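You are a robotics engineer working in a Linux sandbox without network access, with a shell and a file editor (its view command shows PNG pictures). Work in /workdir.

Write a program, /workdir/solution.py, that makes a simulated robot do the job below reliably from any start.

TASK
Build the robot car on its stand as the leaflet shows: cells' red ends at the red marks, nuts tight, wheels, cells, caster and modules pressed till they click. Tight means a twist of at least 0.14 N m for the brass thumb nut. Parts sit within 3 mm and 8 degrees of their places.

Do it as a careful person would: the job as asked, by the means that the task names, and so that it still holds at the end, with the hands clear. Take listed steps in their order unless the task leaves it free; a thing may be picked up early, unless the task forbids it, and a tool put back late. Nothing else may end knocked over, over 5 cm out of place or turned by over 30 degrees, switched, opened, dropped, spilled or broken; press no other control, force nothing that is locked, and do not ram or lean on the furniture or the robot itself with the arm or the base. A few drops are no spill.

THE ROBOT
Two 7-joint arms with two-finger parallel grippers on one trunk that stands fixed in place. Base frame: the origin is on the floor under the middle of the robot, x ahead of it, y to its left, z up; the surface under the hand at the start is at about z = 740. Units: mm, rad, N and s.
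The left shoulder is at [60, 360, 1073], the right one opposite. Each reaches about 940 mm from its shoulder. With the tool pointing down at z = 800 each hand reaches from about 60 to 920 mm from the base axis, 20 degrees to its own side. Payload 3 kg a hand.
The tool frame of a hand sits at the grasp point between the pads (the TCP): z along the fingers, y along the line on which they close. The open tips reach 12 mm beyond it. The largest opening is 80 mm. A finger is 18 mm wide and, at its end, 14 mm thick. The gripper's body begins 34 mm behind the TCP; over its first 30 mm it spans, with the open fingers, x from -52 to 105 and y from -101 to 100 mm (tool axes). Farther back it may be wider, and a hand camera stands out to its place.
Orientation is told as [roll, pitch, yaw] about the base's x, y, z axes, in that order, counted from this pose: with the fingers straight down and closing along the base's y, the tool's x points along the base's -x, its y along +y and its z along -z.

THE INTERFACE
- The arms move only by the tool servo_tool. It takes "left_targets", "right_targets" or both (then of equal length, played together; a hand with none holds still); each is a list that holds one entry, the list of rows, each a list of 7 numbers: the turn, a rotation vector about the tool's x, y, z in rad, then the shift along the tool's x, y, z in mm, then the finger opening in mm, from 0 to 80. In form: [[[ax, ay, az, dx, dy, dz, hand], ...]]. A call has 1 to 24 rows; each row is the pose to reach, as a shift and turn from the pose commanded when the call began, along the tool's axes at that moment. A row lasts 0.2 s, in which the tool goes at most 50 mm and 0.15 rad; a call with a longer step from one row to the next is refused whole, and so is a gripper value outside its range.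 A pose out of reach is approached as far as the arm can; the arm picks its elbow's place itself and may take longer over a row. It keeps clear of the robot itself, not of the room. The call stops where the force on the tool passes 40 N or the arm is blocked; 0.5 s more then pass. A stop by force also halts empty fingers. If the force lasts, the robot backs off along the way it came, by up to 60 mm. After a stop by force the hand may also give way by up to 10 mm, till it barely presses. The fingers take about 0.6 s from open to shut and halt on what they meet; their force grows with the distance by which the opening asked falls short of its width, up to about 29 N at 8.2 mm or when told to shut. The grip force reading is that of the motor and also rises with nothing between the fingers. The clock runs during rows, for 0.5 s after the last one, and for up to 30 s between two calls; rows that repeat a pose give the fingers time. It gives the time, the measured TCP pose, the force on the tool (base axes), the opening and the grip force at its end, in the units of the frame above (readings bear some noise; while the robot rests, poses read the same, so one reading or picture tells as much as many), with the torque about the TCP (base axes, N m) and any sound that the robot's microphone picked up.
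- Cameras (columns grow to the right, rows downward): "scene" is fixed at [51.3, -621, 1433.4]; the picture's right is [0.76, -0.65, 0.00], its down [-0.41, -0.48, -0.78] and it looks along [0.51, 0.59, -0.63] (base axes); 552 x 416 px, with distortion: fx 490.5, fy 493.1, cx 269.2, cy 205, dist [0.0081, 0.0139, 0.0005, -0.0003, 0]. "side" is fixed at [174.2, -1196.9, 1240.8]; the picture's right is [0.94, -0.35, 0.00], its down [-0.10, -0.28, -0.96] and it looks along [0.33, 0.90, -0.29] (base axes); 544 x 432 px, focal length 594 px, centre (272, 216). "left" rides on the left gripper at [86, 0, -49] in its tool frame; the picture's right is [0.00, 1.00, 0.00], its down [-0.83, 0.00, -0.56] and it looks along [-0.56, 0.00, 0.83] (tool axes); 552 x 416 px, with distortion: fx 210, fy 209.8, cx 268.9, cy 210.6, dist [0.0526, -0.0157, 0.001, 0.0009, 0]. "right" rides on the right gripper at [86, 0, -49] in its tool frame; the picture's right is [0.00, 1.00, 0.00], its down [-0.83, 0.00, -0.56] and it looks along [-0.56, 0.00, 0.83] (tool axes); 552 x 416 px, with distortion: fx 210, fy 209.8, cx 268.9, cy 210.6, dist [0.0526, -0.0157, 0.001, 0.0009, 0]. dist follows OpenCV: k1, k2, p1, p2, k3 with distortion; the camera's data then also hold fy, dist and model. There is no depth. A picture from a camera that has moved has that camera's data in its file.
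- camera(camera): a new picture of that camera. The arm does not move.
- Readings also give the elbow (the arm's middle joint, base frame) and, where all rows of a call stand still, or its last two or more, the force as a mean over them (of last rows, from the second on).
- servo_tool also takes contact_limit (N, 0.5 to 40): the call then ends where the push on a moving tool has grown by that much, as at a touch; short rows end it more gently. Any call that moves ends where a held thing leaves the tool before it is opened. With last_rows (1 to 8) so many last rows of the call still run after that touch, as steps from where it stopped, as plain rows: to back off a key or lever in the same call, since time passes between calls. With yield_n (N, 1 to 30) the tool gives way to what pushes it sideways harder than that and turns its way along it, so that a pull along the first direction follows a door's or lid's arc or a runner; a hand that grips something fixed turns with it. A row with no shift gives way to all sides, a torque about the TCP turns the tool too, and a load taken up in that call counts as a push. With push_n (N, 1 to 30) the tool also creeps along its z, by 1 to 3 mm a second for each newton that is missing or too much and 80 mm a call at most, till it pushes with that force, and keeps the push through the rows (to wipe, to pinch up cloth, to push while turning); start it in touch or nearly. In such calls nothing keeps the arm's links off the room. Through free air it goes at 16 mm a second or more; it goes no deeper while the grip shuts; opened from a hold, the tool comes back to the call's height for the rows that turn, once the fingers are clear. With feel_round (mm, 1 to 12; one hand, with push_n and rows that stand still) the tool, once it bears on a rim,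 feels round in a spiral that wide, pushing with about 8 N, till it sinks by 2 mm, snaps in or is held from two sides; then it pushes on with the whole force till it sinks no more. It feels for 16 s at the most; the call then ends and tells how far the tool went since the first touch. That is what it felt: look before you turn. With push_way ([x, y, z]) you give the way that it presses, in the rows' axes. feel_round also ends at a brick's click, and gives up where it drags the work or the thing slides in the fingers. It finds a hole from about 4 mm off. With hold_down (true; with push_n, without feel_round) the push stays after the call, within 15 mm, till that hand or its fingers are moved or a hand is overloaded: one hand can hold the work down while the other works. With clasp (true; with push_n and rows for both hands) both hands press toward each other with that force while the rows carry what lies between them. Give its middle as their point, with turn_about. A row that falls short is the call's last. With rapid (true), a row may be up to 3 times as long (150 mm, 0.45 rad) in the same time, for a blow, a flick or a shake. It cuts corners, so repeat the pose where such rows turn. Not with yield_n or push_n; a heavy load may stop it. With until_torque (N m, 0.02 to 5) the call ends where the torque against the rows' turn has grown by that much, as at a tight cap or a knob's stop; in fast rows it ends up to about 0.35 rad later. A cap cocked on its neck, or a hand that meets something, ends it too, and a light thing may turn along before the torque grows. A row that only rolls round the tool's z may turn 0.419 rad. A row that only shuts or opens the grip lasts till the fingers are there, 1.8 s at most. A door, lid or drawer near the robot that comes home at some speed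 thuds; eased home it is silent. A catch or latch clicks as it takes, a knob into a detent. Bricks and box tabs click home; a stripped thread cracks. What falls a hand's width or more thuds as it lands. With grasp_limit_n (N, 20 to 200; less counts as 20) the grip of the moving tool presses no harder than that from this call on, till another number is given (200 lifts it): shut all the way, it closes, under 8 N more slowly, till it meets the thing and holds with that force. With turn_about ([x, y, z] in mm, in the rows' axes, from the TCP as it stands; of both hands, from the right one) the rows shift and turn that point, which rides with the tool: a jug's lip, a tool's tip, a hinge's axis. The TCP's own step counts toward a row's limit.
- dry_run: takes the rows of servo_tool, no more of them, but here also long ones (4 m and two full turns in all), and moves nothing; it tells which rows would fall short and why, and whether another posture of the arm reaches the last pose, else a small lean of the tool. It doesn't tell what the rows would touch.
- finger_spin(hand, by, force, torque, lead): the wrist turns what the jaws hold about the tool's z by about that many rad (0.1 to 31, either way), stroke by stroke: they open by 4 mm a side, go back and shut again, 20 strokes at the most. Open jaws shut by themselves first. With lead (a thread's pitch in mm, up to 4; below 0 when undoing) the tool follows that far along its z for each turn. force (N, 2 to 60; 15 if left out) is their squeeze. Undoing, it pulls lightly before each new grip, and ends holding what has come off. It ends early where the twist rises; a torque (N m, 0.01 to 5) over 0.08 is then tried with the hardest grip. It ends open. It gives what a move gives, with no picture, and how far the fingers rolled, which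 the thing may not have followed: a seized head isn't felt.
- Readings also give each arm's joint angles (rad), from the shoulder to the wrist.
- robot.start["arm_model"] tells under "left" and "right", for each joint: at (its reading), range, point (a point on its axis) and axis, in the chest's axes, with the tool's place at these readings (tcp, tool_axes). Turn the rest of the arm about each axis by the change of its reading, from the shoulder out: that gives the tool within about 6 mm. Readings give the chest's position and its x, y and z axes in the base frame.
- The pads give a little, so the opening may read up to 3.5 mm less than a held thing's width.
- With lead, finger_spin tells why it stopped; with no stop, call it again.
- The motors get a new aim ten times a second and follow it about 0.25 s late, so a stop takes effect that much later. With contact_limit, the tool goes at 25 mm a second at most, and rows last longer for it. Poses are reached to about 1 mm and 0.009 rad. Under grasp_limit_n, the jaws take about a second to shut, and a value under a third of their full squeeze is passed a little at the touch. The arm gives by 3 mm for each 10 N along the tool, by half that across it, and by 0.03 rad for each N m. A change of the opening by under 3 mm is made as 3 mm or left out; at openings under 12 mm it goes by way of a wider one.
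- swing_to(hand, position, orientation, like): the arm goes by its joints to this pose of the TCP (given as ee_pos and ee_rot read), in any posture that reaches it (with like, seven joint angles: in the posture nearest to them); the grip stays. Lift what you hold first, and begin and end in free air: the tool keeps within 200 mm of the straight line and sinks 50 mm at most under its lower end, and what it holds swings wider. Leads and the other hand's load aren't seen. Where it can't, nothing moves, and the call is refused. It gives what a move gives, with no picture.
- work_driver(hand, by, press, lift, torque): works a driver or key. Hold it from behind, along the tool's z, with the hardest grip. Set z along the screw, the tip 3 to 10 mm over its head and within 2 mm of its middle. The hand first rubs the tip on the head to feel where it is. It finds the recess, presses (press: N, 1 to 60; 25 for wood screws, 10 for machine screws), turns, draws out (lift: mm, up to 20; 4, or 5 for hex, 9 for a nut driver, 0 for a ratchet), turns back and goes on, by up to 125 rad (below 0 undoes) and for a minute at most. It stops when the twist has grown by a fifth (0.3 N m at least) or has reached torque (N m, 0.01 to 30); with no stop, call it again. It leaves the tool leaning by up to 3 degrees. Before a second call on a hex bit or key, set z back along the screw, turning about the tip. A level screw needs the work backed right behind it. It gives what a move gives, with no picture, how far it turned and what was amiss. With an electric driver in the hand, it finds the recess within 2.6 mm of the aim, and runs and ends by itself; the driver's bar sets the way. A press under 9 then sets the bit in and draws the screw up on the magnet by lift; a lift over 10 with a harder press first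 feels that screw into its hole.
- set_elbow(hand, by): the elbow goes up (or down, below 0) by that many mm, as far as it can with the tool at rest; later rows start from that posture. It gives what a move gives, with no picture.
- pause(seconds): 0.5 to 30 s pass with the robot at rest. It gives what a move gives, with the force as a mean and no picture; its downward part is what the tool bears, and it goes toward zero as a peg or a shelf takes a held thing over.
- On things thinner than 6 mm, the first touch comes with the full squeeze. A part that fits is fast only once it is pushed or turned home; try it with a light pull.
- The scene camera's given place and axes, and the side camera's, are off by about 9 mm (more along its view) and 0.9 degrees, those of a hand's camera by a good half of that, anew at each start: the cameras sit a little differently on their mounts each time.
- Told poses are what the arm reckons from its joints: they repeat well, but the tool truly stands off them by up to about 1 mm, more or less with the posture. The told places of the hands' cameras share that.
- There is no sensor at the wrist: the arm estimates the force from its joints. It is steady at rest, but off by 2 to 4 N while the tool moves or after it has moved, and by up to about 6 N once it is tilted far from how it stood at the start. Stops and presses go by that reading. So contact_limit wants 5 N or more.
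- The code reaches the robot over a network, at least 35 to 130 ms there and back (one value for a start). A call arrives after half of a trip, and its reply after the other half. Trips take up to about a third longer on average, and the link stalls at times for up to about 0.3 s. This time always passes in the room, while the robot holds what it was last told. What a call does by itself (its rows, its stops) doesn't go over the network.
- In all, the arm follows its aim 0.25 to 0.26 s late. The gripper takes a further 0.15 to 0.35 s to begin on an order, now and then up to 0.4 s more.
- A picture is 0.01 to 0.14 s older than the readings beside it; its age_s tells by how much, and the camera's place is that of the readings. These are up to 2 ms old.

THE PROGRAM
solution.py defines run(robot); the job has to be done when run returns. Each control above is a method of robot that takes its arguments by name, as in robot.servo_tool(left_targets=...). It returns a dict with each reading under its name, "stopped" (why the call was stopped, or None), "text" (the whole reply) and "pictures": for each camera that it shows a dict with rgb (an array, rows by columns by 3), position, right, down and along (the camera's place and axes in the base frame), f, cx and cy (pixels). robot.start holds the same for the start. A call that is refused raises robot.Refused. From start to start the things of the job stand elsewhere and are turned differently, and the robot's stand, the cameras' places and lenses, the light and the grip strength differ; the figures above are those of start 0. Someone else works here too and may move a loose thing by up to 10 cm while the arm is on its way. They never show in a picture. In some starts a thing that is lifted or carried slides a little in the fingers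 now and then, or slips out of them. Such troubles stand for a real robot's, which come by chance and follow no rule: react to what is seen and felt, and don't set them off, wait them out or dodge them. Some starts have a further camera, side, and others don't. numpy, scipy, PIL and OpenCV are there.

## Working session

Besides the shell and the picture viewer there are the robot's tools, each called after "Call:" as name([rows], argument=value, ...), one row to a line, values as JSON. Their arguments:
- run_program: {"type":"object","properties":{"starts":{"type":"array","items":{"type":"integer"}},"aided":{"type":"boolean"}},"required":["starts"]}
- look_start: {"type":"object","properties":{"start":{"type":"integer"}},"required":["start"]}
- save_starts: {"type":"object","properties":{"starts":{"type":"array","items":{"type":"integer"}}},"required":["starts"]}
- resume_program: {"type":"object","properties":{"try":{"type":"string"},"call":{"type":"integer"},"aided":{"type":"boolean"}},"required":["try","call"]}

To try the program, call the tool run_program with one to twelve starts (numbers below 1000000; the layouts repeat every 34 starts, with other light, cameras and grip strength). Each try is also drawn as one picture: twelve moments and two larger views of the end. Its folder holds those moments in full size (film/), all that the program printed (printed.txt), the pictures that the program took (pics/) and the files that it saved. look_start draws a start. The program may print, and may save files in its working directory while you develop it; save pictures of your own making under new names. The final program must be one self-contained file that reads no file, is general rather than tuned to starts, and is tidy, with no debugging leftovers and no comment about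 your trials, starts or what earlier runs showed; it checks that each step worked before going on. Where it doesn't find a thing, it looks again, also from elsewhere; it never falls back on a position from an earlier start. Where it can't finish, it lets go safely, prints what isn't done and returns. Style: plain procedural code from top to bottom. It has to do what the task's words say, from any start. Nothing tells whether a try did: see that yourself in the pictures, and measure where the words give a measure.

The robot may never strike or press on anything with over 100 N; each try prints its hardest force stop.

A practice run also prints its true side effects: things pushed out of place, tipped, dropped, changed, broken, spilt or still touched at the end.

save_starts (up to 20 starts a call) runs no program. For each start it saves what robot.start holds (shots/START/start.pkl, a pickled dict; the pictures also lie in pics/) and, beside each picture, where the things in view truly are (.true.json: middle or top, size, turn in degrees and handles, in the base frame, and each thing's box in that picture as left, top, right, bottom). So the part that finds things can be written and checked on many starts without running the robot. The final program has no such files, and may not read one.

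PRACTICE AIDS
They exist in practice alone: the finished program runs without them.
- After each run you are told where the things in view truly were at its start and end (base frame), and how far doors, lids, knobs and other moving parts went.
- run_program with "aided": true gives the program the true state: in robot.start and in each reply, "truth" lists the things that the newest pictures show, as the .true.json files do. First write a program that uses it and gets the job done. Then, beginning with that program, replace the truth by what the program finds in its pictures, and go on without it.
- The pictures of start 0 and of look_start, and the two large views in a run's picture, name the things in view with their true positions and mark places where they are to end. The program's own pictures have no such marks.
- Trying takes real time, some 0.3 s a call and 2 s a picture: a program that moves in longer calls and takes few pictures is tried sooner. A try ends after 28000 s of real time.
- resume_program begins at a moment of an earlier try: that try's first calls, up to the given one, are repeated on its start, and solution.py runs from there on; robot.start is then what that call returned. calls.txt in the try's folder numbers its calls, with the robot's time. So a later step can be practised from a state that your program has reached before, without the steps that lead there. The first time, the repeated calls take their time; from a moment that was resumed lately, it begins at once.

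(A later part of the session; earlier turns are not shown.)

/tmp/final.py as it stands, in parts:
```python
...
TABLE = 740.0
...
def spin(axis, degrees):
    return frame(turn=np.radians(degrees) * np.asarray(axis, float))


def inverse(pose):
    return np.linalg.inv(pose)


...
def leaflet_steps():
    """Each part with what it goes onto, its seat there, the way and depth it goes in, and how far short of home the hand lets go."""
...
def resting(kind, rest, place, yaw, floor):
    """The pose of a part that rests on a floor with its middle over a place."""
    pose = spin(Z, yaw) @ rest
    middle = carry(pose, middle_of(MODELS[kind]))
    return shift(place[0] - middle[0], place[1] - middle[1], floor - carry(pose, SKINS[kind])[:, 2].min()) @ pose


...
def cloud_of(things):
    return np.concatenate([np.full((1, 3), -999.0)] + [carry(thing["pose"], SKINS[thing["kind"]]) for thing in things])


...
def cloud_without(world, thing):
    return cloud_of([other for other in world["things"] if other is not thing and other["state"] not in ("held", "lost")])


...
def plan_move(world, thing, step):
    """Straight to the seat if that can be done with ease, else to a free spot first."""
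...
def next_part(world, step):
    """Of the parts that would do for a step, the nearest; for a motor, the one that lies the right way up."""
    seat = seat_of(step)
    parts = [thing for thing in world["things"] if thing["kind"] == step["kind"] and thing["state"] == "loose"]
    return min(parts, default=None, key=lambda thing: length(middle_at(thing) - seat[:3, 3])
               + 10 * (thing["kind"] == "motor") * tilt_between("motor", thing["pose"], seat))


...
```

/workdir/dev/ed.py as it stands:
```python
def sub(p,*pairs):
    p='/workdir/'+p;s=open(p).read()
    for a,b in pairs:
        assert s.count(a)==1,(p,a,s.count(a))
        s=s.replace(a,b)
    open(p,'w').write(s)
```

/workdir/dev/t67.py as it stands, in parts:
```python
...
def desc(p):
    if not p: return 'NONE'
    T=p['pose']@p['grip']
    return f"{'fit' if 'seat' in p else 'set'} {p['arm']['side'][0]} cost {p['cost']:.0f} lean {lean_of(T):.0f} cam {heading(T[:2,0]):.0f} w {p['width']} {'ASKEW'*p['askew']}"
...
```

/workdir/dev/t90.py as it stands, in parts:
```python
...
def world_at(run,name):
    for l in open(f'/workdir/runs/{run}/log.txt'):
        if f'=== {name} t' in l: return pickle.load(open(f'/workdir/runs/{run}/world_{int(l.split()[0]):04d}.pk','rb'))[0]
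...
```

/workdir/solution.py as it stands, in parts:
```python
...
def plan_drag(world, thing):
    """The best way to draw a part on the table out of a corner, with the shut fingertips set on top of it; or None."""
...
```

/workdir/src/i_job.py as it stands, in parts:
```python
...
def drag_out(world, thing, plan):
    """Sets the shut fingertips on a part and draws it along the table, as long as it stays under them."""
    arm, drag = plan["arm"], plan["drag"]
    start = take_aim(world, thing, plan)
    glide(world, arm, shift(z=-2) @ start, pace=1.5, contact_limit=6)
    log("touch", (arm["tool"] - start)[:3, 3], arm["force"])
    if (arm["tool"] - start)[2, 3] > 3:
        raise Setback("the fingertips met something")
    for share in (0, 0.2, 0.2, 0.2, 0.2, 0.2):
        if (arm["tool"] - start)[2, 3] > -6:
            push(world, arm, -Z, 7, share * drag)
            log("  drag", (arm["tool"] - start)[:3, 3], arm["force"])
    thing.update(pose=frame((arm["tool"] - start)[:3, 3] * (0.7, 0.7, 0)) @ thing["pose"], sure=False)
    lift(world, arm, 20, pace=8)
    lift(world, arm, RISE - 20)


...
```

```bash
cd /workdir; for s in 92 3 10; do echo == $s; grep -E "RESULT|SETBACK|touch|Error|CUT|END" runs/036_start$s/log.txt | cut -c1-130; done; grep -A8 touch runs/036_start10/log.txt | cut -c1-100 | head -44
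```

```text
== 92
70 touch (0.3 0.3 0.6) (0.8 -0.9 1.8)
85 RESULT sonar -30 (-35.0 0.0 0.0) (-35.2 -0.2 0.0) tilt 0.00 loose
102 touch (0.7 -0.0 0.5) (-1.6 -1.1 0.5)
117 RESULT lamp -30 (17.5 -30.3 0.0) (18.0 -29.2 -0.1) tilt 0.46 loose
127 touch (0.6 0.2 0.8) (-0.7 -0.4 1.1)
142 RESULT buzzer -30 (-30.3 -17.5 0.0) (-28.2 -16.1 0.0) tilt 0.00 loose
142 RESULT none nut 0
152 touch (0.4 0.5 -1.4) (-0.5 -2.5 2.8)
168 RESULT radio 0 (0.0 35.0 0.0) (0.5 34.3 -0.0) tilt 0.00 loose
177 REAL TIME CUT
177 END t=275 cpu=33 real=703
== 3
78 touch (0.7 -0.3 1.1) (-0.3 0.2 0.0)
93 RESULT sonar -30 (17.5 -30.3 0.0) (18.3 -29.6 0.0) tilt 0.00 loose
110 touch (0.6 0.9 1.0) (0.3 -0.1 0.7)
125 RESULT lamp -30 (-35.0 0.0 0.0) (-34.9 -0.4 0.3) tilt 0.42 loose
137 touch (0.2 -0.3 1.0) (-1.4 -1.7 1.4)
152 RESULT buzzer -45 (17.5 -30.3 0.0) (18.2 -28.5 0.0) tilt 0.00 loose
152 RESULT none nut 0
162 touch (0.2 0.5 -0.7) (-1.8 1.4 2.7)
165 REAL TIME CUT
165 END t=272 cpu=33 real=702
== 10
69 touch (0.6 -0.1 1.6) (3.8 -1.5 1.2)
77 RESULT sonar -45 (35.0 0.0 0.0) (25.2 1.3 -0.2) tilt 0.19 loose
94 touch (-0.2 0.1 0.9) (1.9 -0.7 0.3)
109 RESULT lamp 15 (-9.1 -33.8 0.0) (-9.1 -34.3 -0.5) tilt 0.35 loose
119 touch (0.5 0.0 1.2) (-1.5 -0.4 0.0)
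134 RESULT buzzer -45 (-30.3 17.5 0.0) (-28.4 16.0 -0.0) tilt 0.00 loose
145 touch (0.7 -0.6 1.1) (0.1 -1.5 4.5)
160 RESULT nut 0 (-9.1 -33.8 0.0) (-1.8 -11.1 0.0) tilt 0.00 loose
162 REAL TIME CUT
162 END t=267 cpu=31 real=702
69 touch (0.6 -0.1 1.6) (3.8 -1.5 1.2)
70   drag (1.3 -0.0 1.4) (4.6 -0.6 5.4)
71   drag (8.5 0.4 1.5) (1.3 -1.4 7.1)
72   drag (15.4 -0.0 1.4) (0.9 -2.6 6.4)
73   drag (22.5 0.6 1.5) (1.2 -0.5 6.9)
74   drag (29.8 -0.1 1.5) (-0.4 -0.2 7.2)
75   drag (36.7 0.4 1.3) (1.5 -0.7 7.0)
77 RESULT sonar -45 (35.0 0.0 0.0) (25.2 1.3 -0.2) tilt 0.19 loose
84 find lamp 0.98
--
94 touch (-0.2 0.1 0.9) (1.9 -0.7 0.3)
95   drag (-0.2 0.1 0.8) (1.9 -1.1 6.6)
96   drag (-1.3 -6.3 0.4) (2.3 0.8 6.2)
97   drag (-2.9 -12.7 0.4) (0.9 0.7 7.6)
98   drag (-4.7 -19.7 0.6) (0.4 1.5 6.6)
99   drag (-7.0 -26.5 0.6) (2.6 1.8 6.2)
100   drag (-9.0 -33.4 0.4) (2.2 1.5 6.8)
109 find lamp 1.00
109 closely (3.7 -9.9 -0.5 0.0 -0.0 0.0 -0.3 -9.9)
--
119 touch (0.5 0.0 1.2) (-1.5 -0.4 0.0)
120   drag (0.5 0.1 1.0) (-1.9 -1.7 6.0)
121   drag (-4.9 4.0 0.9) (-0.1 -0.8 7.0)
122   drag (-10.3 7.2 1.2) (-2.2 -1.8 8.4)
123   drag (-17.2 10.9 1.0) (0.2 -0.5 6.0)
124   drag (-23.4 14.3 1.1) (0.3 -1.3 6.3)
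125   drag (-28.6 17.7 1.1) (-0.9 -1.1 6.0)
134 find buzzer 1.01
134 RESULT buzzer -45 (-30.3 17.5 0.0) (-28.4 16.0 -0.0) tilt 0.00 loose
--
145 touch (0.7 -0.6 1.1) (0.1 -1.5 4.5)
146   drag (0.7 -0.6 1.1) (-1.4 -1.5 6.5)
147   drag (-0.6 -6.3 1.1) (-1.9 1.4 7.9)
148   drag (-2.6 -12.2 1.1) (0.6 1.5 7.7)
149   drag (-5.2 -21.0 0.9) (1.2 -1.5 6.6)
150   drag (-6.2 -26.9 1.0) (-0.1 1.1 7.1)
151   drag (-9.6 -33.8 1.9) (-3.3 0.1 7.0)
160 find nut 0.93
160 RESULT nut 0 (-9.1 -33.8 0.0) (-1.8 -11.1 0.0) tilt 0.00 loose
```

```bash
cd /workdir/dev; export OMP_NUM_THREADS=1 OPENBLAS_NUM_THREADS=1; python - <<'E'
from ed import sub
sub('src/i_job.py',("* (0.7, 0.7, 0))","* (0.9, 0.9, 0))"))
E
cat > t92.py <<'E'
from t90 import *
for run in ('030_start90','030_start81','030_start88'):
  for x,y,yaw in ((-122,0,8),(-119,0,-5),(-124,3,12)):
    w=world_at(run,'sonar'); st=leaflet_steps()[-1]; st=dict(st,host=w['done']['servo']); t=next_part(w,st)
    car=w['car']['pose'][:3,3]
    t['pose']=resting('sonar',spin(Y,-90),car[:2]+(x,y),yaw,TABLE); t.update(sure=True,spots=[]); w['shunned']=[]
    gap=cKDTree(cloud_without(w,t)).query(cloud_of([t])[1:])[0].min()
    p=plan_move(w,t,st); d=plan_drag(w,t)
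    print(run,car[:2].round(),x,y,yaw,'plug',(t['pose'][:2,3]-car[:2]).round(),'gap',round(gap,1),'|',desc(p),'|',desc(d),d and d['drag'][:2].round(),flush=True)
E
timeout 400 python t92.py; cd ..; python dev/final.py; python dev/lint.py solution.py; diff solution.py dev/solution_035.py
```

```text
030_start90 [677. -20.] -122 0 8 plug [-108.    2.] gap 0.9 | NONE | set r cost 3 lean -45 cam -15 w 20 ASKEW [-35.   0.]
030_start90 [677. -20.] -119 0 -5 plug [-105.   -1.] gap 1.1 | NONE | set l cost 4 lean -15 cam -0 w 20 ASKEW [-35.   0.]
030_start90 [677. -20.] -124 3 12 plug [-110.    6.] gap 3.7 | set l cost 7 lean -20 cam -0 w 44.9 ASKEW | set l cost 3 lean 28 cam 180 w 20 ASKEW [-35.   0.]
030_start81 [726. -70.] -122 0 8 plug [-108.    2.] gap 0.6 | NONE | set l cost 4 lean -45 cam -0 w 20 ASKEW [-35.   0.]
030_start81 [726. -70.] -119 0 -5 plug [-105.   -1.] gap 1.2 | NONE | set l cost 5 lean -15 cam -0 w 20 ASKEW [-35.   0.]
030_start81 [726. -70.] -124 3 12 plug [-110.    6.] gap 2.9 | set l cost 7 lean -20 cam -0 w 44.9 ASKEW | set l cost 3 lean 28 cam 180 w 20 ASKEW [-35.   0.]
030_start88 [677.  30.] -122 0 8 plug [-108.    2.] gap 2.3 | NONE | set l cost 3 lean -45 cam 15 w 20 ASKEW [-35.   0.]
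030_start88 [677.  30.] -119 0 -5 plug [-105.   -1.] gap 0.9 | NONE | set r cost 5 lean -15 cam -0 w 20 ASKEW [-35.   0.]
030_start88 [677.  30.] -124 3 12 plug [-110.    6.] gap 4.9 | set l cost 7 lean -20 cam -0 w 44.9 ASKEW | set r cost 3 lean -30 cam -0 w 20 ASKEW [-35.   0.]
2638 lines; longest 141
undefined set()
unused {'run'}
1495,1529d1494
< def open_ways(points, cloud):
<     """The level shifts that take a part's points most clear of a cloud of others, the best first."""
<     near, shifts = cKDTree(cloud), [35 * spin(Z, turn)[:3, 0] for turn in range(0, 360, 15)]
<     gaps = np.array([[near.query(points + share * move)[0].min() for share in np.linspace(0, 1, 8)] for move in shifts])
<     return [shifts[k] for k in np.argsort(-gaps.sum(1))[:3] if gaps[k].min() > gaps[k, 0] - 1.5]
< 
< 
< def dragging_tools(points, way):
<     """Poses in which the lowest edge of the shut fingertips rests on a part's top, each with its cost."""
<     top = points[points[:, 2] > points[:, 2].max() - 2.5]
<     middle = np.r_[top[:, :2].mean(0), top[:, 2].max()]
<     spots = middle, middle + way * max(((top - middle) @ way).max() - 3, 2)
<     for (k, spot), yaw, lean, aside in itertools.product(enumerate(spots), range(0, 360, 15), (0, 15, 28, -15, -30, -45), (0, 8, -8)):
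<         tool = hand_pose(np.zeros(3), spin(Z, yaw)[:3, 1], Z, lean)
<         edge = np.r_[carry(tool, (6 * np.sign(lean), aside, 12.3))[:2], lowest_tip(tool, Z, 0)]
<         yield frame(spot - edge) @ tool, 3 * k + 0.04 * abs(lean) + 0.3 * abs(aside)
< 
< 
< def plan_drag(world, thing):
<     """The best way to draw a part on the table out of a corner, with the shut fingertips set on top of it; or None."""
<     cloud, points = cloud_without(world, thing), cloud_of([thing])[1:]
<     for drag in open_ways(points, cloud) if points[:, 2].min() < TABLE + 8 else []:
<         tools, costs = zip(*dragging_tools(points, drag / length(drag)))
<         plans = []
<         for arm in world["arms"].values():
<             for cost, k, above in ranked_poses(world, arm, tools, 0, cloud, np.array(costs)):
<                 if all(has_room(world, dict(arm, joints=above), frame(share * drag) @ tools[k], 0, cloud) for share in (0.2, 0.5, 1)):
<                     plans.append({"cost": cost, "arm": arm, "above": above, "pose": thing["pose"], "grip": inverse(thing["pose"]) @ tools[k],
<                                   "width": 20, "opening": 0, "askew": True, "drag": drag})
<                     break
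<         if plans:
<             return min(plans, key=lambda plan: plan["cost"])
<     return None
< 
< 
2189,2203d2153
< def drag_out(world, thing, plan):
<     """Sets the shut fingertips on a part and draws it along the table, as long as it stays under them."""
<     arm, drag = plan["arm"], plan["drag"]
<     start = take_aim(world, thing, plan)
<     glide(world, arm, shift(z=-2) @ start, pace=1.5, contact_limit=6)
<     if (arm["tool"] - start)[2, 3] > 3:
<         raise Setback("the fingertips met something")
<     for share in (0, 0.2, 0.2, 0.2, 0.2, 0.2):
<         if (arm["tool"] - start)[2, 3] > -6:
<             push(world, arm, -Z, 7, share * drag)
<     thing.update(pose=frame((arm["tool"] - start)[:3, 3] * (0.9, 0.9, 0)) @ thing["pose"], sure=False)
<     lift(world, arm, 20, pace=8)
<     lift(world, arm, RISE - 20)
< 
< 
2501,2502d2450
<         elif "drag" in plan:
<             drag_out(world, thing, plan)
2577,2580c2525
<                 plan = plan_drag(world, thing)
<                 if plan is None:
<                     break
<                 move_part(world, thing, plan)
---
>                 break
```

```bash
cd /workdir/dev; python - <<'E'
from ed import sub
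sub('src/f_plan.py',('''                    plans.append({"cost": cost, "arm": arm, "above": above, "pose": thing["pose"], "grip": inverse(thing["pose"]) @ tools[k],
                                  "width": 20, "opening": 0, "askew": True, "drag": drag})''','''                    plans.append({"cost": cost, "arm": arm, "above": above, "pose": thing["pose"], "drag": drag,
                                  "grip": inverse(thing["pose"]) @ tools[k], "width": 20, "opening": 0, "askew": True})'''))
E
cd ..; python dev/final.py; python dev/lint.py solution.py; cp solution.py dev/solution_037.py; rm -rf src_037; cp -r src src_037; grep -n -E "log\(|show\(|open\(|pickle|CONFIG" solution.py | head; df -h /workdir | tail -1
```

```text
2638 lines; longest 140
undefined set()
unused {'run'}
623:        view["grain"] = blur(grain_of(np.log(view["rgb"] + 25), 0.03), 0.7)
658:    grain = grain_of(np.dstack([np.log(shades[label]), body]).astype(np.float32), 0.15)
824:    now, then = (blur(np.log(picture["rgb"] + 20), 1) for picture in (view, before))
/dev/vda        252G   20G   62G  24% /
```

Call:
run_program(starts=[105,106,107,108,109,110,111,112,113,114,115,116])

```text
start 105: the program ran to its end; ended at 2112 s after 1209 calls; force stops 0; side effects: none; picture: runs/037_start105/film.png
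truly, at the start (base frame, mm): gear motor middle [539.0, 467.0, 751.0], turned -33.0 degrees; gear motor middle [669.0, -163.0, 751.0], turned -22.0 degrees; upper deck middle [676.0, 202.0, 762.0], turned -112.0 degrees; lithium cell middle [679.0, 316.0, 755.0], turned 78.0 degrees; lithium cell middle [453.0, 170.0, 749.0], turned 19.0 degrees; ball caster middle [757.0, 326.0, 760.0], turned -22.0 degrees; car wheel middle [708.0, 474.0, 750.0], turned 175.0 degrees; car wheel middle [681.0, -55.0, 750.0], turned 178.0 degrees; brass thumb nut middle [777.0, 36.0, 747.0], turned 32.0 degrees; brass thumb nut middle [800.0, -39.0, 747.0], turned 141.0 degrees; car controller middle [528.0, -61.0, 747.0], turned -90.0 degrees; steering servo middle [806.0, -259.0, 747.0], turned 53.0 degrees; headlamp middle [742.0, -53.0, 746.0], turned 6.0 degrees; headlamp middle [708.0, -267.0, 746.0], turned 60.0 degrees; car buzzer middle [676.0, -314.0, 747.0], turned -94.0 degrees; radio module middle [764.0, -133.0, 744.0], turned -71.0 degrees
truly, at the end (base frame, mm): gear motor middle [689.0, 76.0, 778.0], turned -1.0 degrees; gear motor middle [687.0, -17.0, 778.0], turned -1.0 degrees; upper deck middle [651.0, 30.0, 794.0], turned -91.0 degrees; lithium cell middle [683.0, 17.0, 777.0], turned 89.0 degrees; lithium cell middle [683.0, 42.0, 776.0], turned -91.0 degrees; ball caster middle [589.0, 31.0, 767.0], turned -105.0 degrees; car wheel middle [708.0, -35.0, 777.0], turned -4.0 degrees; car wheel middle [710.0, 94.0, 777.0], turned 180.0 degrees; brass thumb nut middle [626.0, 30.0, 801.0], turned 175.0 degrees; brass thumb nut middle [726.0, 29.0, 801.0], turned 91.0 degrees; car controller middle [675.0, 30.0, 801.0], turned -91.0 degrees; steering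 servo middle [596.0, 31.0, 811.0], turned 89.0 degrees; headlamp middle [573.0, 51.0, 805.0], turned -91.0 degrees; headlamp middle [573.0, 11.0, 805.0], turned -91.0 degrees; car buzzer middle [672.0, -10.0, 804.0], turned 89.0 degrees; radio module middle [673.0, 70.0, 811.0], turned 90.0 degrees
The car is built.

start 106: the program ran to its end; ended at 322 s after 209 calls; force stops 0; side effects: none; picture: runs/037_start106/film.png
truly, at the start (base frame, mm): gear motor middle [643.0, 350.0, 751.0], turned -2.0 degrees; gear motor middle [568.0, -222.0, 751.0], turned -17.0 degrees; upper deck middle [557.0, 136.0, 762.0], turned -99.0 degrees; lithium cell middle [533.0, 270.0, 755.0], turned -99.0 degrees; lithium cell middle [526.0, 226.0, 755.0], turned -99.0 degrees; ball caster middle [629.0, 296.0, 754.0], turned 89.0 degrees; car wheel middle [787.0, 328.0, 750.0], turned 98.0 degrees; car wheel middle [680.0, -173.0, 750.0], turned -107.0 degrees; brass thumb nut middle [786.0, -98.0, 747.0], turned -94.0 degrees; brass thumb nut middle [811.0, -255.0, 747.0], turned 130.0 degrees; car controller middle [471.0, -145.0, 747.0], turned 124.0 degrees; steering servo middle [708.0, -300.0, 747.0], turned 58.0 degrees; headlamp middle [606.0, -463.0, 746.0], turned 24.0 degrees; headlamp middle [796.0, -305.0, 746.0], turned 176.0 degrees; car buzzer middle [646.0, -377.0, 747.0], turned -127.0 degrees; radio module middle [842.0, -376.0, 744.0], turned 65.0 degrees
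truly, at the end (base frame, mm): gear motor middle [643.0, 350.0, 751.0], turned -2.0 degrees; gear motor middle [568.0, -222.0, 751.0], turned -17.0 degrees; upper deck middle [557.0, 136.0, 762.0], turned -99.0 degrees; lithium cell middle [418.0, 509.0, 749.0], turned 109.0 degrees; lithium cell middle [682.0, -57.0, 776.0], turned -90.0 degrees; ball caster middle [588.0, -70.0, 767.0], turned -134.0 degrees; car wheel middle [787.0, 328.0, 750.0], turned 98.0 degrees; car wheel middle [680.0, -173.0, 750.0], turned -107.0 degrees; brass thumb nut middle [786.0, -98.0, 747.0], turned -94.0 degrees; brass thumb nut middle [811.0, -255.0, 747.0], turned 130.0 degrees; car controller middle [471.0, -145.0, 747.0], turned 124.0 degrees; steering servo middle [708.0, -300.0, 747.0], turned 58.0 degrees; headlamp middle [606.0, -463.0, 746.0], turned 24.0 degrees; headlamp middle [796.0, -305.0, 746.0], turned 176.0 degrees; car buzzer middle [646.0, -377.0, 747.0], turned -127.0 degrees; radio module middle [842.0, -376.0, 744.0], turned 65.0 degrees
Stopped: the right cell can't be fitted. Parts not fitted: right cell, left motor, right motor, left wheel, right wheel, deck, front nut, rear nut, servo, controller, radio, buzzer, left lamp, right lamp, driver, sonar.

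start 107: the program ran to its end; ended at 1992 s after 1153 calls; force stops 0; side effects: none; picture: runs/037_start107/film.png
truly, at the start (base frame, mm): gear motor middle [589.0, 326.0, 751.0], turned 17.0 degrees; gear motor middle [553.0, -253.0, 751.0], turned -3.0 degrees; upper deck middle [679.0, 96.0, 762.0], turned -92.0 degrees; lithium cell middle [506.0, 237.0, 749.0], turned 10.0 degrees; lithium cell middle [683.0, 180.0, 756.0], turned 107.0 degrees; ball caster middle [745.0, 204.0, 765.0], turned -92.0 degrees; car wheel middle [754.0, 384.0, 750.0], turned -170.0 degrees; car wheel middle [660.0, -264.0, 750.0], turned -124.0 degrees; brass thumb nut middle [695.0, -159.0, 747.0], turned 48.0 degrees; brass thumb nut middle [696.0, -390.0, 747.0], turned 152.0 degrees; car controller middle [358.0, -358.0, 747.0], turned -12.0 degrees; steering servo middle [431.0, -298.0, 747.0], turned -43.0 degrees; headlamp middle [577.0, -169.0, 746.0], turned 2.0 degrees; headlamp middle [486.0, -380.0, 746.0], turned -99.0 degrees; car buzzer middle [765.0, -417.0, 747.0], turned -174.0 degrees; radio module middle [785.0, -303.0, 744.0], turned -30.0 degrees
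truly, at the end (base frame, mm): gear motor middle [688.0, -23.0, 778.0], turned 0.0 degrees; gear motor middle [688.0, -116.0, 778.0], turned 0.0 degrees; upper deck middle [652.0, -69.0, 794.0], turned -90.0 degrees; lithium cell middle [683.0, -82.0, 776.0], turned -90.0 degrees; lithium cell middle [683.0, -57.0, 777.0], turned -89.0 degrees; ball caster middle [589.0, -69.0, 767.0], turned 16.0 degrees; car wheel middle [709.0, -134.0, 777.0], turned -16.0 degrees; car wheel middle [709.0, -5.0, 777.0], turned -178.0 degrees; brass thumb nut middle [626.0, -69.0, 801.0], turned 50.0 degrees; brass thumb nut middle [726.0, -69.0, 801.0], turned -126.0 degrees; car controller middle [676.0, -69.0, 801.0], turned -90.0 degrees; steering servo middle [597.0, -69.0, 811.0], turned -90.0 degrees; headlamp middle [573.0, -49.0, 805.0], turned -90.0 degrees; headlamp middle [573.0, -89.0, 805.0], turned -90.0 degrees; car buzzer middle [672.0, -109.0, 804.0], turned 90.0 degrees; radio module middle [673.0, -29.0, 811.0], turned 90.0 degrees
The car is built.

start 108: the program ran to its end; ended at 2127 s after 1255 calls; force stops 0; side effects: none; picture: runs/037_start108/film.png
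truly, at the start (base frame, mm): gear motor middle [524.0, 342.0, 751.0], turned -15.0 degrees; gear motor middle [618.0, -168.0, 751.0], turned 33.0 degrees; upper deck middle [647.0, 124.0, 762.0], turned -90.0 degrees; lithium cell middle [417.0, 243.0, 749.0], turned -150.0 degrees; lithium cell middle [632.0, 235.0, 756.0], turned -25.0 degrees; ball caster middle [709.0, 234.0, 765.0], turned -90.0 degrees; car wheel middle [847.0, 378.0, 750.0], turned 8.0 degrees; car wheel middle [713.0, -135.0, 750.0], turned -14.0 degrees; brass thumb nut middle [776.0, -204.0, 747.0], turned 115.0 degrees; brass thumb nut middle [787.0, -258.0, 747.0], turned 77.0 degrees; car controller middle [715.0, -375.0, 747.0], turned -83.0 degrees; steering servo middle [442.0, -8.0, 747.0], turned 11.0 degrees; headlamp middle [636.0, -382.0, 746.0], turned -103.0 degrees; headlamp middle [739.0, -281.0, 746.0], turned 66.0 degrees; car buzzer middle [875.0, -316.0, 747.0], turned 170.0 degrees; radio module middle [929.0, -309.0, 744.0], turned 59.0 degrees
truly, at the end (base frame, mm): gear motor middle [687.0, 27.0, 778.0], turned 1.0 degrees; gear motor middle [688.0, -66.0, 778.0], turned 1.0 degrees; upper deck middle [652.0, -20.0, 794.0], turned -90.0 degrees; lithium cell middle [683.0, -32.0, 776.0], turned -90.0 degrees; lithium cell middle [683.0, -7.0, 776.0], turned -89.0 degrees; ball caster middle [589.0, -21.0, 767.0], turned 51.0 degrees; car wheel middle [710.0, -84.0, 777.0], turned 7.0 degrees; car wheel middle [708.0, 45.0, 777.0], turned 4.0 degrees; brass thumb nut middle [626.0, -20.0, 801.0], turned -76.0 degrees; brass thumb nut middle [726.0, -19.0, 801.0], turned 170.0 degrees; car controller middle [676.0, -20.0, 801.0], turned -90.0 degrees;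 steering servo middle [597.0, -20.0, 811.0], turned -91.0 degrees; headlamp middle [574.0, -40.0, 805.0], turned -90.0 degrees; headlamp middle [574.0, 0.0, 805.0], turned -90.0 degrees; car buzzer middle [673.0, -60.0, 804.0], turned -90.0 degrees; radio module middle [673.0, 20.0, 811.0], turned -90.0 degrees
The car is built.

start 109: the program ran to its end; ended at 1558 s after 872 calls; force stops 0; side effects: none; picture: runs/037_start109/film.png
truly, at the start (base frame, mm): gear motor middle [644.0, 440.0, 751.0], turned -14.0 degrees; gear motor middle [602.0, -65.0, 751.0], turned -16.0 degrees; upper deck middle [666.0, 243.0, 762.0], turned -95.0 degrees; lithium cell middle [598.0, 358.0, 756.0], turned 39.0 degrees; lithium cell middle [456.0, 338.0, 749.0], turned 127.0 degrees; ball caster middle [710.0, 350.0, 760.0], turned -61.0 degrees; car wheel middle [539.0, 523.0, 750.0], turned -133.0 degrees; car wheel middle [689.0, -129.0, 750.0], turned -71.0 degrees; brass thumb nut middle [772.0, -11.0, 747.0], turned -119.0 degrees; brass thumb nut middle [800.0, -180.0, 747.0], turned -169.0 degrees; car controller middle [553.0, -255.0, 747.0], turned -47.0 degrees; steering servo middle [443.0, 5.0, 747.0], turned 175.0 degrees; headlamp middle [506.0, -370.0, 746.0], turned -150.0 degrees; headlamp middle [626.0, -295.0, 746.0], turned 104.0 degrees; car buzzer middle [743.0, -56.0, 747.0], turned -121.0 degrees; radio module middle [856.0, -281.0, 744.0], turned 65.0 degrees
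truly, at the end (base frame, mm): gear motor middle [687.0, -16.0, 778.0], turned 0.0 degrees; gear motor middle [687.0, 78.0, 778.0], turned 0.0 degrees; upper deck middle [655.0, 57.0, 811.0], turned -85.0 degrees; lithium cell middle [682.0, 43.0, 776.0], turned -90.0 degrees; lithium cell middle [682.0, 18.0, 776.0], turned -90.0 degrees; ball caster middle [588.0, 31.0, 767.0], turned -106.0 degrees; car wheel middle [708.0, -34.0, 777.0], turned -6.0 degrees; car wheel middle [708.0, 96.0, 777.0], turned 0.0 degrees; brass thumb nut middle [772.0, -11.0, 747.0], turned -119.0 degrees; brass thumb nut middle [800.0, -180.0, 747.0], turned -169.0 degrees; car controller middle [553.0, -255.0, 747.0], turned -47.0 degrees; steering servo middle [443.0, 5.0, 747.0], turned 175.0 degrees; headlamp middle [506.0, -370.0, 746.0], turned -150.0 degrees; headlamp middle [626.0, -295.0, 746.0], turned 104.0 degrees; car buzzer middle [400.0, -120.0, 747.0], turned 30.0 degrees; radio module middle [856.0, -281.0, 744.0], turned 65.0 degrees
Stopped: the deck can't be found. Parts not fitted: deck, front nut, rear nut, servo, controller, radio, buzzer, left lamp, right lamp, driver, sonar.

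start 110: the program ran to its end; ended at 2018 s after 1177 calls; force stops 0; side effects: none; picture: runs/037_start110/film.png
truly, at the start (base frame, mm): gear motor middle [657.0, 399.0, 751.0], turned 6.0 degrees; gear motor middle [561.0, -60.0, 751.0], turned 4.0 degrees; upper deck middle [628.0, 185.0, 762.0], turned -86.0 degrees; lithium cell middle [626.0, 370.0, 749.0], turned 86.0 degrees; lithium cell middle [578.0, 265.0, 755.0], turned -86.0 degrees; ball caster middle [645.0, 269.0, 760.0], turned 74.0 degrees; car wheel middle [683.0, 488.0, 750.0], turned -60.0 degrees; car wheel middle [725.0, -167.0, 750.0], turned -32.0 degrees; brass thumb nut middle [725.0, -233.0, 747.0], turned 179.0 degrees; brass thumb nut middle [818.0, -135.0, 747.0], turned -126.0 degrees; car controller middle [617.0, -436.0, 747.0], turned 52.0 degrees; steering servo middle [825.0, -349.0, 747.0], turned -178.0 degrees; headlamp middle [640.0, -257.0, 746.0], turned 129.0 degrees; headlamp middle [499.0, -336.0, 746.0], turned 113.0 degrees; car buzzer middle [840.0, -13.0, 747.0], turned -80.0 degrees; radio module middle [921.0, -342.0, 744.0], turned 58.0 degrees
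truly, at the end (base frame, mm): gear motor middle [738.0, 27.0, 778.0], turned 0.0 degrees; gear motor middle [737.0, -67.0, 778.0], turned 0.0 degrees; upper deck middle [701.0, -20.0, 794.0], turned -90.0 degrees; lithium cell middle [732.0, -33.0, 776.0], turned -90.0 degrees; lithium cell middle [732.0, -7.0, 776.0], turned -90.0 degrees; ball caster middle [638.0, -20.0, 767.0], turned -105.0 degrees; car wheel middle [758.0, -85.0, 777.0], turned -179.0 degrees; car wheel middle [759.0, 45.0, 777.0], turned -4.0 degrees; brass thumb nut middle [775.0, -20.0, 801.0], turned -50.0 degrees; brass thumb nut middle [675.0, -20.0, 801.0], turned -145.0 degrees; car controller middle [725.0, -20.0, 801.0], turned -91.0 degrees; steering servo middle [646.0, -20.0, 811.0], turned 90.0 degrees; headlamp middle [623.0, 0.0, 805.0], turned -90.0 degrees; headlamp middle [623.0, -40.0, 805.0], turned -90.0 degrees; car buzzer middle [722.0, -60.0, 804.0], turned 90.0 degrees; radio module middle [722.0, 20.0, 811.0], turned 90.0 degrees
The car is built.

start 111: the program ran to its end; ended at 2099 s after 1222 calls; force stops 0; side effects: none; picture: runs/037_start111/film.png
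truly, at the start (base frame, mm): gear motor middle [569.0, 477.0, 751.0], turned 14.0 degrees; gear motor middle [702.0, -139.0, 751.0], turned -3.0 degrees; upper deck middle [658.0, 258.0, 762.0], turned -100.0 degrees; lithium cell middle [549.0, 434.0, 749.0], turned 125.0 degrees; lithium cell middle [692.0, 346.0, 755.0], turned -54.0 degrees; ball caster middle [745.0, 387.0, 760.0], turned 107.0 degrees; car wheel middle [720.0, 490.0, 750.0], turned 169.0 degrees; car wheel middle [733.0, -44.0, 750.0], turned 95.0 degrees; brass thumb nut middle [817.0, -8.0, 747.0], turned -119.0 degrees; brass thumb nut middle [834.0, -56.0, 747.0], turned -117.0 degrees; car controller middle [497.0, -120.0, 747.0], turned -164.0 degrees; steering servo middle [663.0, -61.0, 747.0], turned 140.0 degrees; headlamp middle [599.0, -152.0, 746.0], turned -148.0 degrees; headlamp middle [590.0, -220.0, 746.0], turned 79.0 degrees; car buzzer middle [670.0, -260.0, 747.0], turned -122.0 degrees; radio module middle [907.0, -177.0, 744.0], turned -80.0 degrees
truly, at the end (base frame, mm): gear motor middle [738.0, 126.0, 778.0], turned -1.0 degrees; gear motor middle [737.0, 33.0, 778.0], turned -1.0 degrees; upper deck middle [702.0, 80.0, 794.0], turned -91.0 degrees; lithium cell middle [733.0, 67.0, 776.0], turned 90.0 degrees; lithium cell middle [733.0, 92.0, 777.0], turned 90.0 degrees; ball caster middle [639.0, 80.0, 767.0], turned -142.0 degrees; car wheel middle [758.0, 15.0, 777.0], turned -21.0 degrees; car wheel middle [760.0, 144.0, 777.0], turned -180.0 degrees; brass thumb nut middle [776.0, 79.0, 801.0], turned 112.0 degrees; brass thumb nut middle [676.0, 80.0, 801.0], turned -122.0 degrees; car controller middle [726.0, 80.0, 801.0], turned -91.0 degrees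; steering servo middle [647.0, 80.0, 811.0], turned -91.0 degrees; headlamp middle [624.0, 101.0, 805.0], turned -91.0 degrees; headlamp middle [623.0, 61.0, 805.0], turned -91.0 degrees; car buzzer middle [722.0, 40.0, 804.0], turned -89.0 degrees; radio module middle [723.0, 120.0, 811.0], turned -91.0 degrees
The car is built.

start 112: the program ran to its end; ended at 480 s after 319 calls; force stops 0; side effects: none; picture: runs/037_start112/film.png
truly, at the start (base frame, mm): gear motor middle [565.0, 379.0, 751.0], turned 14.0 degrees; gear motor middle [556.0, -150.0, 751.0], turned -25.0 degrees; upper deck middle [708.0, 162.0, 762.0], turned -86.0 degrees; lithium cell middle [496.0, 323.0, 749.0], turned -172.0 degrees; lithium cell middle [657.0, 242.0, 755.0], turned -86.0 degrees; ball caster middle [738.0, 295.0, 760.0], turned 117.0 degrees; car wheel middle [667.0, 498.0, 750.0], turned 78.0 degrees; car wheel middle [673.0, -164.0, 750.0], turned -105.0 degrees; brass thumb nut middle [786.0, -177.0, 747.0], turned -38.0 degrees; brass thumb nut middle [782.0, -323.0, 747.0], turned -138.0 degrees; car controller middle [588.0, -311.0, 747.0], turned 28.0 degrees; steering servo middle [420.0, -290.0, 747.0], turned 120.0 degrees; headlamp middle [764.0, -259.0, 746.0], turned -110.0 degrees; headlamp middle [390.0, -408.0, 746.0], turned 52.0 degrees; car buzzer middle [776.0, -101.0, 747.0], turned -62.0 degrees; radio module middle [824.0, -447.0, 744.0], turned 26.0 degrees
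truly, at the end (base frame, mm): gear motor middle [567.0, 380.0, 751.0], turned 14.0 degrees; gear motor middle [556.0, -150.0, 751.0], turned -25.0 degrees; upper deck middle [709.0, 159.0, 762.0], turned -87.0 degrees; lithium cell middle [488.0, 322.0, 749.0], turned -172.0 degrees; lithium cell middle [691.0, 211.0, 755.0], turned 123.0 degrees; ball caster middle [508.0, 374.0, 754.0], turned -25.0 degrees; car wheel middle [667.0, 498.0, 750.0], turned 78.0 degrees; car wheel middle [673.0, -164.0, 750.0], turned -105.0 degrees; brass thumb nut middle [786.0, -177.0, 747.0], turned -38.0 degrees; brass thumb nut middle [782.0, -323.0, 747.0], turned -138.0 degrees; car controller middle [588.0, -311.0, 747.0], turned 28.0 degrees; steering servo middle [420.0, -290.0, 747.0], turned 120.0 degrees; headlamp middle [764.0, -259.0, 746.0], turned -110.0 degrees; headlamp middle [390.0, -408.0, 746.0], turned 52.0 degrees; car buzzer middle [418.0, -74.0, 747.0], turned -152.0 degrees; radio module middle [824.0, -447.0, 744.0], turned 26.0 degrees
Stopped: the caster can't be fitted. Parts not fitted: caster, left cell, right cell, left motor, right motor, left wheel, right wheel, deck, front nut, rear nut, servo, controller, radio, buzzer, left lamp, right lamp, driver, sonar.

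start 113: the program ran to its end; ended at 2228 s after 1282 calls; force stops 0; side effects: none; picture: runs/037_start113/film.png
truly, at the start (base frame, mm): gear motor middle [589.0, 349.0, 751.0], turned 7.0 degrees; gear motor middle [585.0, -223.0, 751.0], turned -7.0 degrees; upper deck middle [636.0, 95.0, 762.0], turned -107.0 degrees; lithium cell middle [599.0, 259.0, 755.0], turned -20.0 degrees; lithium cell middle [617.0, 188.0, 755.0], turned -107.0 degrees; ball caster middle [713.0, 219.0, 760.0], turned 59.0 degrees; car wheel middle [748.0, 393.0, 750.0], turned 23.0 degrees; car wheel middle [585.0, -339.0, 750.0], turned 171.0 degrees; brass thumb nut middle [713.0, -224.0, 747.0], turned -116.0 degrees; brass thumb nut middle [770.0, -224.0, 747.0], turned -63.0 degrees; car controller middle [477.0, -221.0, 747.0], turned 52.0 degrees; steering servo middle [837.0, -377.0, 747.0], turned 144.0 degrees; headlamp middle [775.0, -175.0, 746.0], turned -103.0 degrees; headlamp middle [660.0, -176.0, 746.0], turned -32.0 degrees; car buzzer middle [790.0, -32.0, 747.0], turned 60.0 degrees; radio module middle [895.0, -493.0, 744.0], turned -94.0 degrees
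truly, at the end (base frame, mm): gear motor middle [688.0, -23.0, 778.0], turned 0.0 degrees; gear motor middle [688.0, -116.0, 778.0], turned 0.0 degrees; upper deck middle [652.0, -70.0, 794.0], turned -90.0 degrees; lithium cell middle [683.0, -82.0, 776.0], turned 90.0 degrees; lithium cell middle [683.0, -57.0, 776.0], turned -90.0 degrees; ball caster middle [589.0, -70.0, 767.0], turned -144.0 degrees; car wheel middle [709.0, -134.0, 777.0], turned 7.0 degrees; car wheel middle [709.0, -5.0, 777.0], turned -157.0 degrees; brass thumb nut middle [626.0, -69.0, 801.0], turned 77.0 degrees; brass thumb nut middle [726.0, -69.0, 801.0], turned 134.0 degrees; car controller middle [676.0, -70.0, 801.0], turned -90.0 degrees; steering servo middle [597.0, -70.0, 811.0], turned 90.0 degrees; headlamp middle [574.0, -90.0, 805.0], turned -90.0 degrees; headlamp middle [574.0, -50.0, 805.0], turned -90.0 degrees; car buzzer middle [673.0, -110.0, 804.0], turned 89.0 degrees; radio module middle [673.0, -30.0, 811.0], turned 90.0 degrees
The car is built.

start 114: the program ran to its end; ended at 2097 s after 1146 calls; force stops 0; side effects: none; picture: runs/037_start114/film.png
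truly, at the start (base frame, mm): gear motor middle [522.0, 292.0, 751.0], turned 18.0 degrees; gear motor middle [659.0, -244.0, 751.0], turned -6.0 degrees; upper deck middle [701.0, 185.0, 762.0], turned -88.0 degrees; lithium cell middle [621.0, 280.0, 755.0], turned -59.0 degrees; lithium cell middle [441.0, 124.0, 749.0], turned 156.0 degrees; ball caster middle [652.0, 419.0, 754.0], turned -88.0 degrees; car wheel middle [725.0, 403.0, 750.0], turned -78.0 degrees; car wheel middle [704.0, -108.0, 750.0], turned -150.0 degrees; brass thumb nut middle [777.0, -179.0, 747.0], turned -158.0 degrees; brass thumb nut middle [753.0, -238.0, 747.0], turned 104.0 degrees; car controller middle [663.0, -533.0, 747.0], turned -178.0 degrees; steering servo middle [526.0, -283.0, 747.0], turned -153.0 degrees; headlamp middle [722.0, -429.0, 746.0], turned -155.0 degrees; headlamp middle [548.0, -374.0, 746.0], turned 91.0 degrees; car buzzer middle [659.0, -307.0, 747.0], turned 140.0 degrees; radio module middle [616.0, -181.0, 744.0], turned 101.0 degrees
truly, at the end (base frame, mm): gear motor middle [689.0, 26.0, 778.0], turned 0.0 degrees; gear motor middle [688.0, -67.0, 778.0], turned 0.0 degrees; upper deck middle [652.0, -21.0, 794.0], turned -90.0 degrees; lithium cell middle [683.0, -33.0, 776.0], turned -91.0 degrees; lithium cell middle [683.0, -8.0, 777.0], turned -90.0 degrees; ball caster middle [589.0, -20.0, 767.0], turned -121.0 degrees; car wheel middle [710.0, 44.0, 777.0], turned 0.0 degrees; car wheel middle [709.0, -85.0, 777.0], turned -1.0 degrees; brass thumb nut middle [626.0, -20.0, 801.0], turned 32.0 degrees; brass thumb nut middle [726.0, -21.0, 801.0], turned -35.0 degrees; car controller middle [676.0, -21.0, 801.0], turned -91.0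 degrees; steering servo middle [597.0, -20.0, 811.0], turned -91.0 degrees; headlamp middle [573.0, -40.0, 805.0], turned -91.0 degrees; headlamp middle [574.0, 0.0, 805.0], turned -91.0 degrees; car buzzer middle [672.0, -61.0, 804.0], turned -91.0 degrees; radio module middle [673.0, 19.0, 811.0], turned -90.0 degrees
The car is built.

start 115: the program ran to its end; ended at 2157 s after 1199 calls; force stops 0; side effects: none; picture: runs/037_start115/film.png
truly, at the start (base frame, mm): gear motor middle [596.0, 369.0, 751.0], turned 36.0 degrees; gear motor middle [580.0, -254.0, 751.0], turned -17.0 degrees; upper deck middle [731.0, 88.0, 762.0], turned -95.0 degrees; lithium cell middle [545.0, 189.0, 749.0], turned 155.0 degrees; lithium cell middle [693.0, 175.0, 755.0], turned -95.0 degrees; ball caster middle [732.0, 214.0, 760.0], turned -29.0 degrees; car wheel middle [827.0, 384.0, 750.0], turned 67.0 degrees; car wheel middle [699.0, -351.0, 750.0], turned -105.0 degrees; brass thumb nut middle [850.0, -219.0, 747.0], turned -120.0 degrees; brass thumb nut middle [744.0, -213.0, 747.0], turned -129.0 degrees; car controller middle [558.0, -97.0, 747.0], turned -64.0 degrees; steering servo middle [840.0, -154.0, 747.0], turned -101.0 degrees; headlamp middle [814.0, -394.0, 746.0], turned -51.0 degrees; headlamp middle [787.0, -223.0, 746.0], turned 140.0 degrees; car buzzer middle [823.0, -60.0, 747.0], turned 75.0 degrees; radio module middle [807.0, -334.0, 744.0], turned 75.0 degrees
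truly, at the end (base frame, mm): gear motor middle [739.0, -25.0, 778.0], turned -1.0 degrees; gear motor middle [737.0, -118.0, 778.0], turned -1.0 degrees; upper deck middle [701.0, -71.0, 794.0], turned -91.0 degrees; lithium cell middle [733.0, -84.0, 776.0], turned -91.0 degrees; lithium cell middle [733.0, -58.0, 776.0], turned -92.0 degrees; ball caster middle [639.0, -69.0, 767.0], turned 166.0 degrees; car wheel middle [758.0, -136.0, 777.0], turned 1.0 degrees; car wheel middle [761.0, -7.0, 777.0], turned 176.0 degrees; brass thumb nut middle [776.0, -72.0, 801.0], turned -152.0 degrees; brass thumb nut middle [676.0, -70.0, 801.0], turned 88.0 degrees; car controller middle [725.0, -71.0, 801.0], turned -91.0 degrees; steering servo middle [647.0, -70.0, 811.0], turned -91.0 degrees; headlamp middle [623.0, -89.0, 805.0], turned -91.0 degrees; headlamp middle [624.0, -49.0, 805.0], turned -92.0 degrees; car buzzer middle [722.0, -111.0, 804.0], turned 88.0 degrees; radio module middle [723.0, -31.0, 811.0], turned -91.0 degrees
The car is built.

start 116: the program ran to its end; ended at 2149 s after 1224 calls; force stops 0; side effects: none; picture: runs/037_start116/film.png
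truly, at the start (base frame, mm): gear motor middle [624.0, 426.0, 751.0], turned -25.0 degrees; gear motor middle [546.0, -145.0, 751.0], turned -6.0 degrees; upper deck middle [555.0, 200.0, 762.0], turned -87.0 degrees; lithium cell middle [487.0, 433.0, 749.0], turned 115.0 degrees; lithium cell middle [397.0, 340.0, 749.0], turned 135.0 degrees; ball caster middle [623.0, 392.0, 752.0], turned 154.0 degrees; car wheel middle [805.0, 510.0, 750.0], turned 36.0 degrees; car wheel middle [695.0, -143.0, 750.0], turned -112.0 degrees; brass thumb nut middle [793.0, -66.0, 747.0], turned -109.0 degrees; brass thumb nut middle [873.0, -215.0, 747.0], turned 102.0 degrees; car controller middle [477.0, 22.0, 747.0], turned 49.0 degrees; steering servo middle [771.0, -188.0, 747.0], turned 69.0 degrees; headlamp middle [863.0, -387.0, 746.0], turned -32.0 degrees; headlamp middle [652.0, -312.0, 746.0], turned 41.0 degrees; car buzzer middle [778.0, -250.0, 747.0], turned -27.0 degrees; radio module middle [786.0, -315.0, 744.0], turned -157.0 degrees
truly, at the end (base frame, mm): gear motor middle [687.0, 77.0, 778.0], turned 0.0 degrees; gear motor middle [687.0, -16.0, 778.0], turned 0.0 degrees; upper deck middle [652.0, 30.0, 794.0], turned -90.0 degrees; lithium cell middle [682.0, 43.0, 776.0], turned 90.0 degrees; lithium cell middle [682.0, 18.0, 776.0], turned 89.0 degrees; ball caster middle [588.0, 30.0, 767.0], turned -50.0 degrees; car wheel middle [708.0, -34.0, 777.0], turned 8.0 degrees; car wheel middle [708.0, 95.0, 777.0], turned -1.0 degrees; brass thumb nut middle [625.0, 30.0, 801.0], turned -144.0 degrees; brass thumb nut middle [725.0, 30.0, 801.0], turned 122.0 degrees; car controller middle [676.0, 30.0, 801.0], turned -90.0 degrees; steering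 servo middle [597.0, 30.0, 811.0], turned 90.0 degrees; headlamp middle [573.0, 10.0, 805.0], turned -91.0 degrees; headlamp middle [573.0, 50.0, 805.0], turned -91.0 degrees; car buzzer middle [673.0, -10.0, 804.0], turned 89.0 degrees; radio module middle [673.0, 70.0, 811.0], turned 90.0 degrees
The car is built.
```

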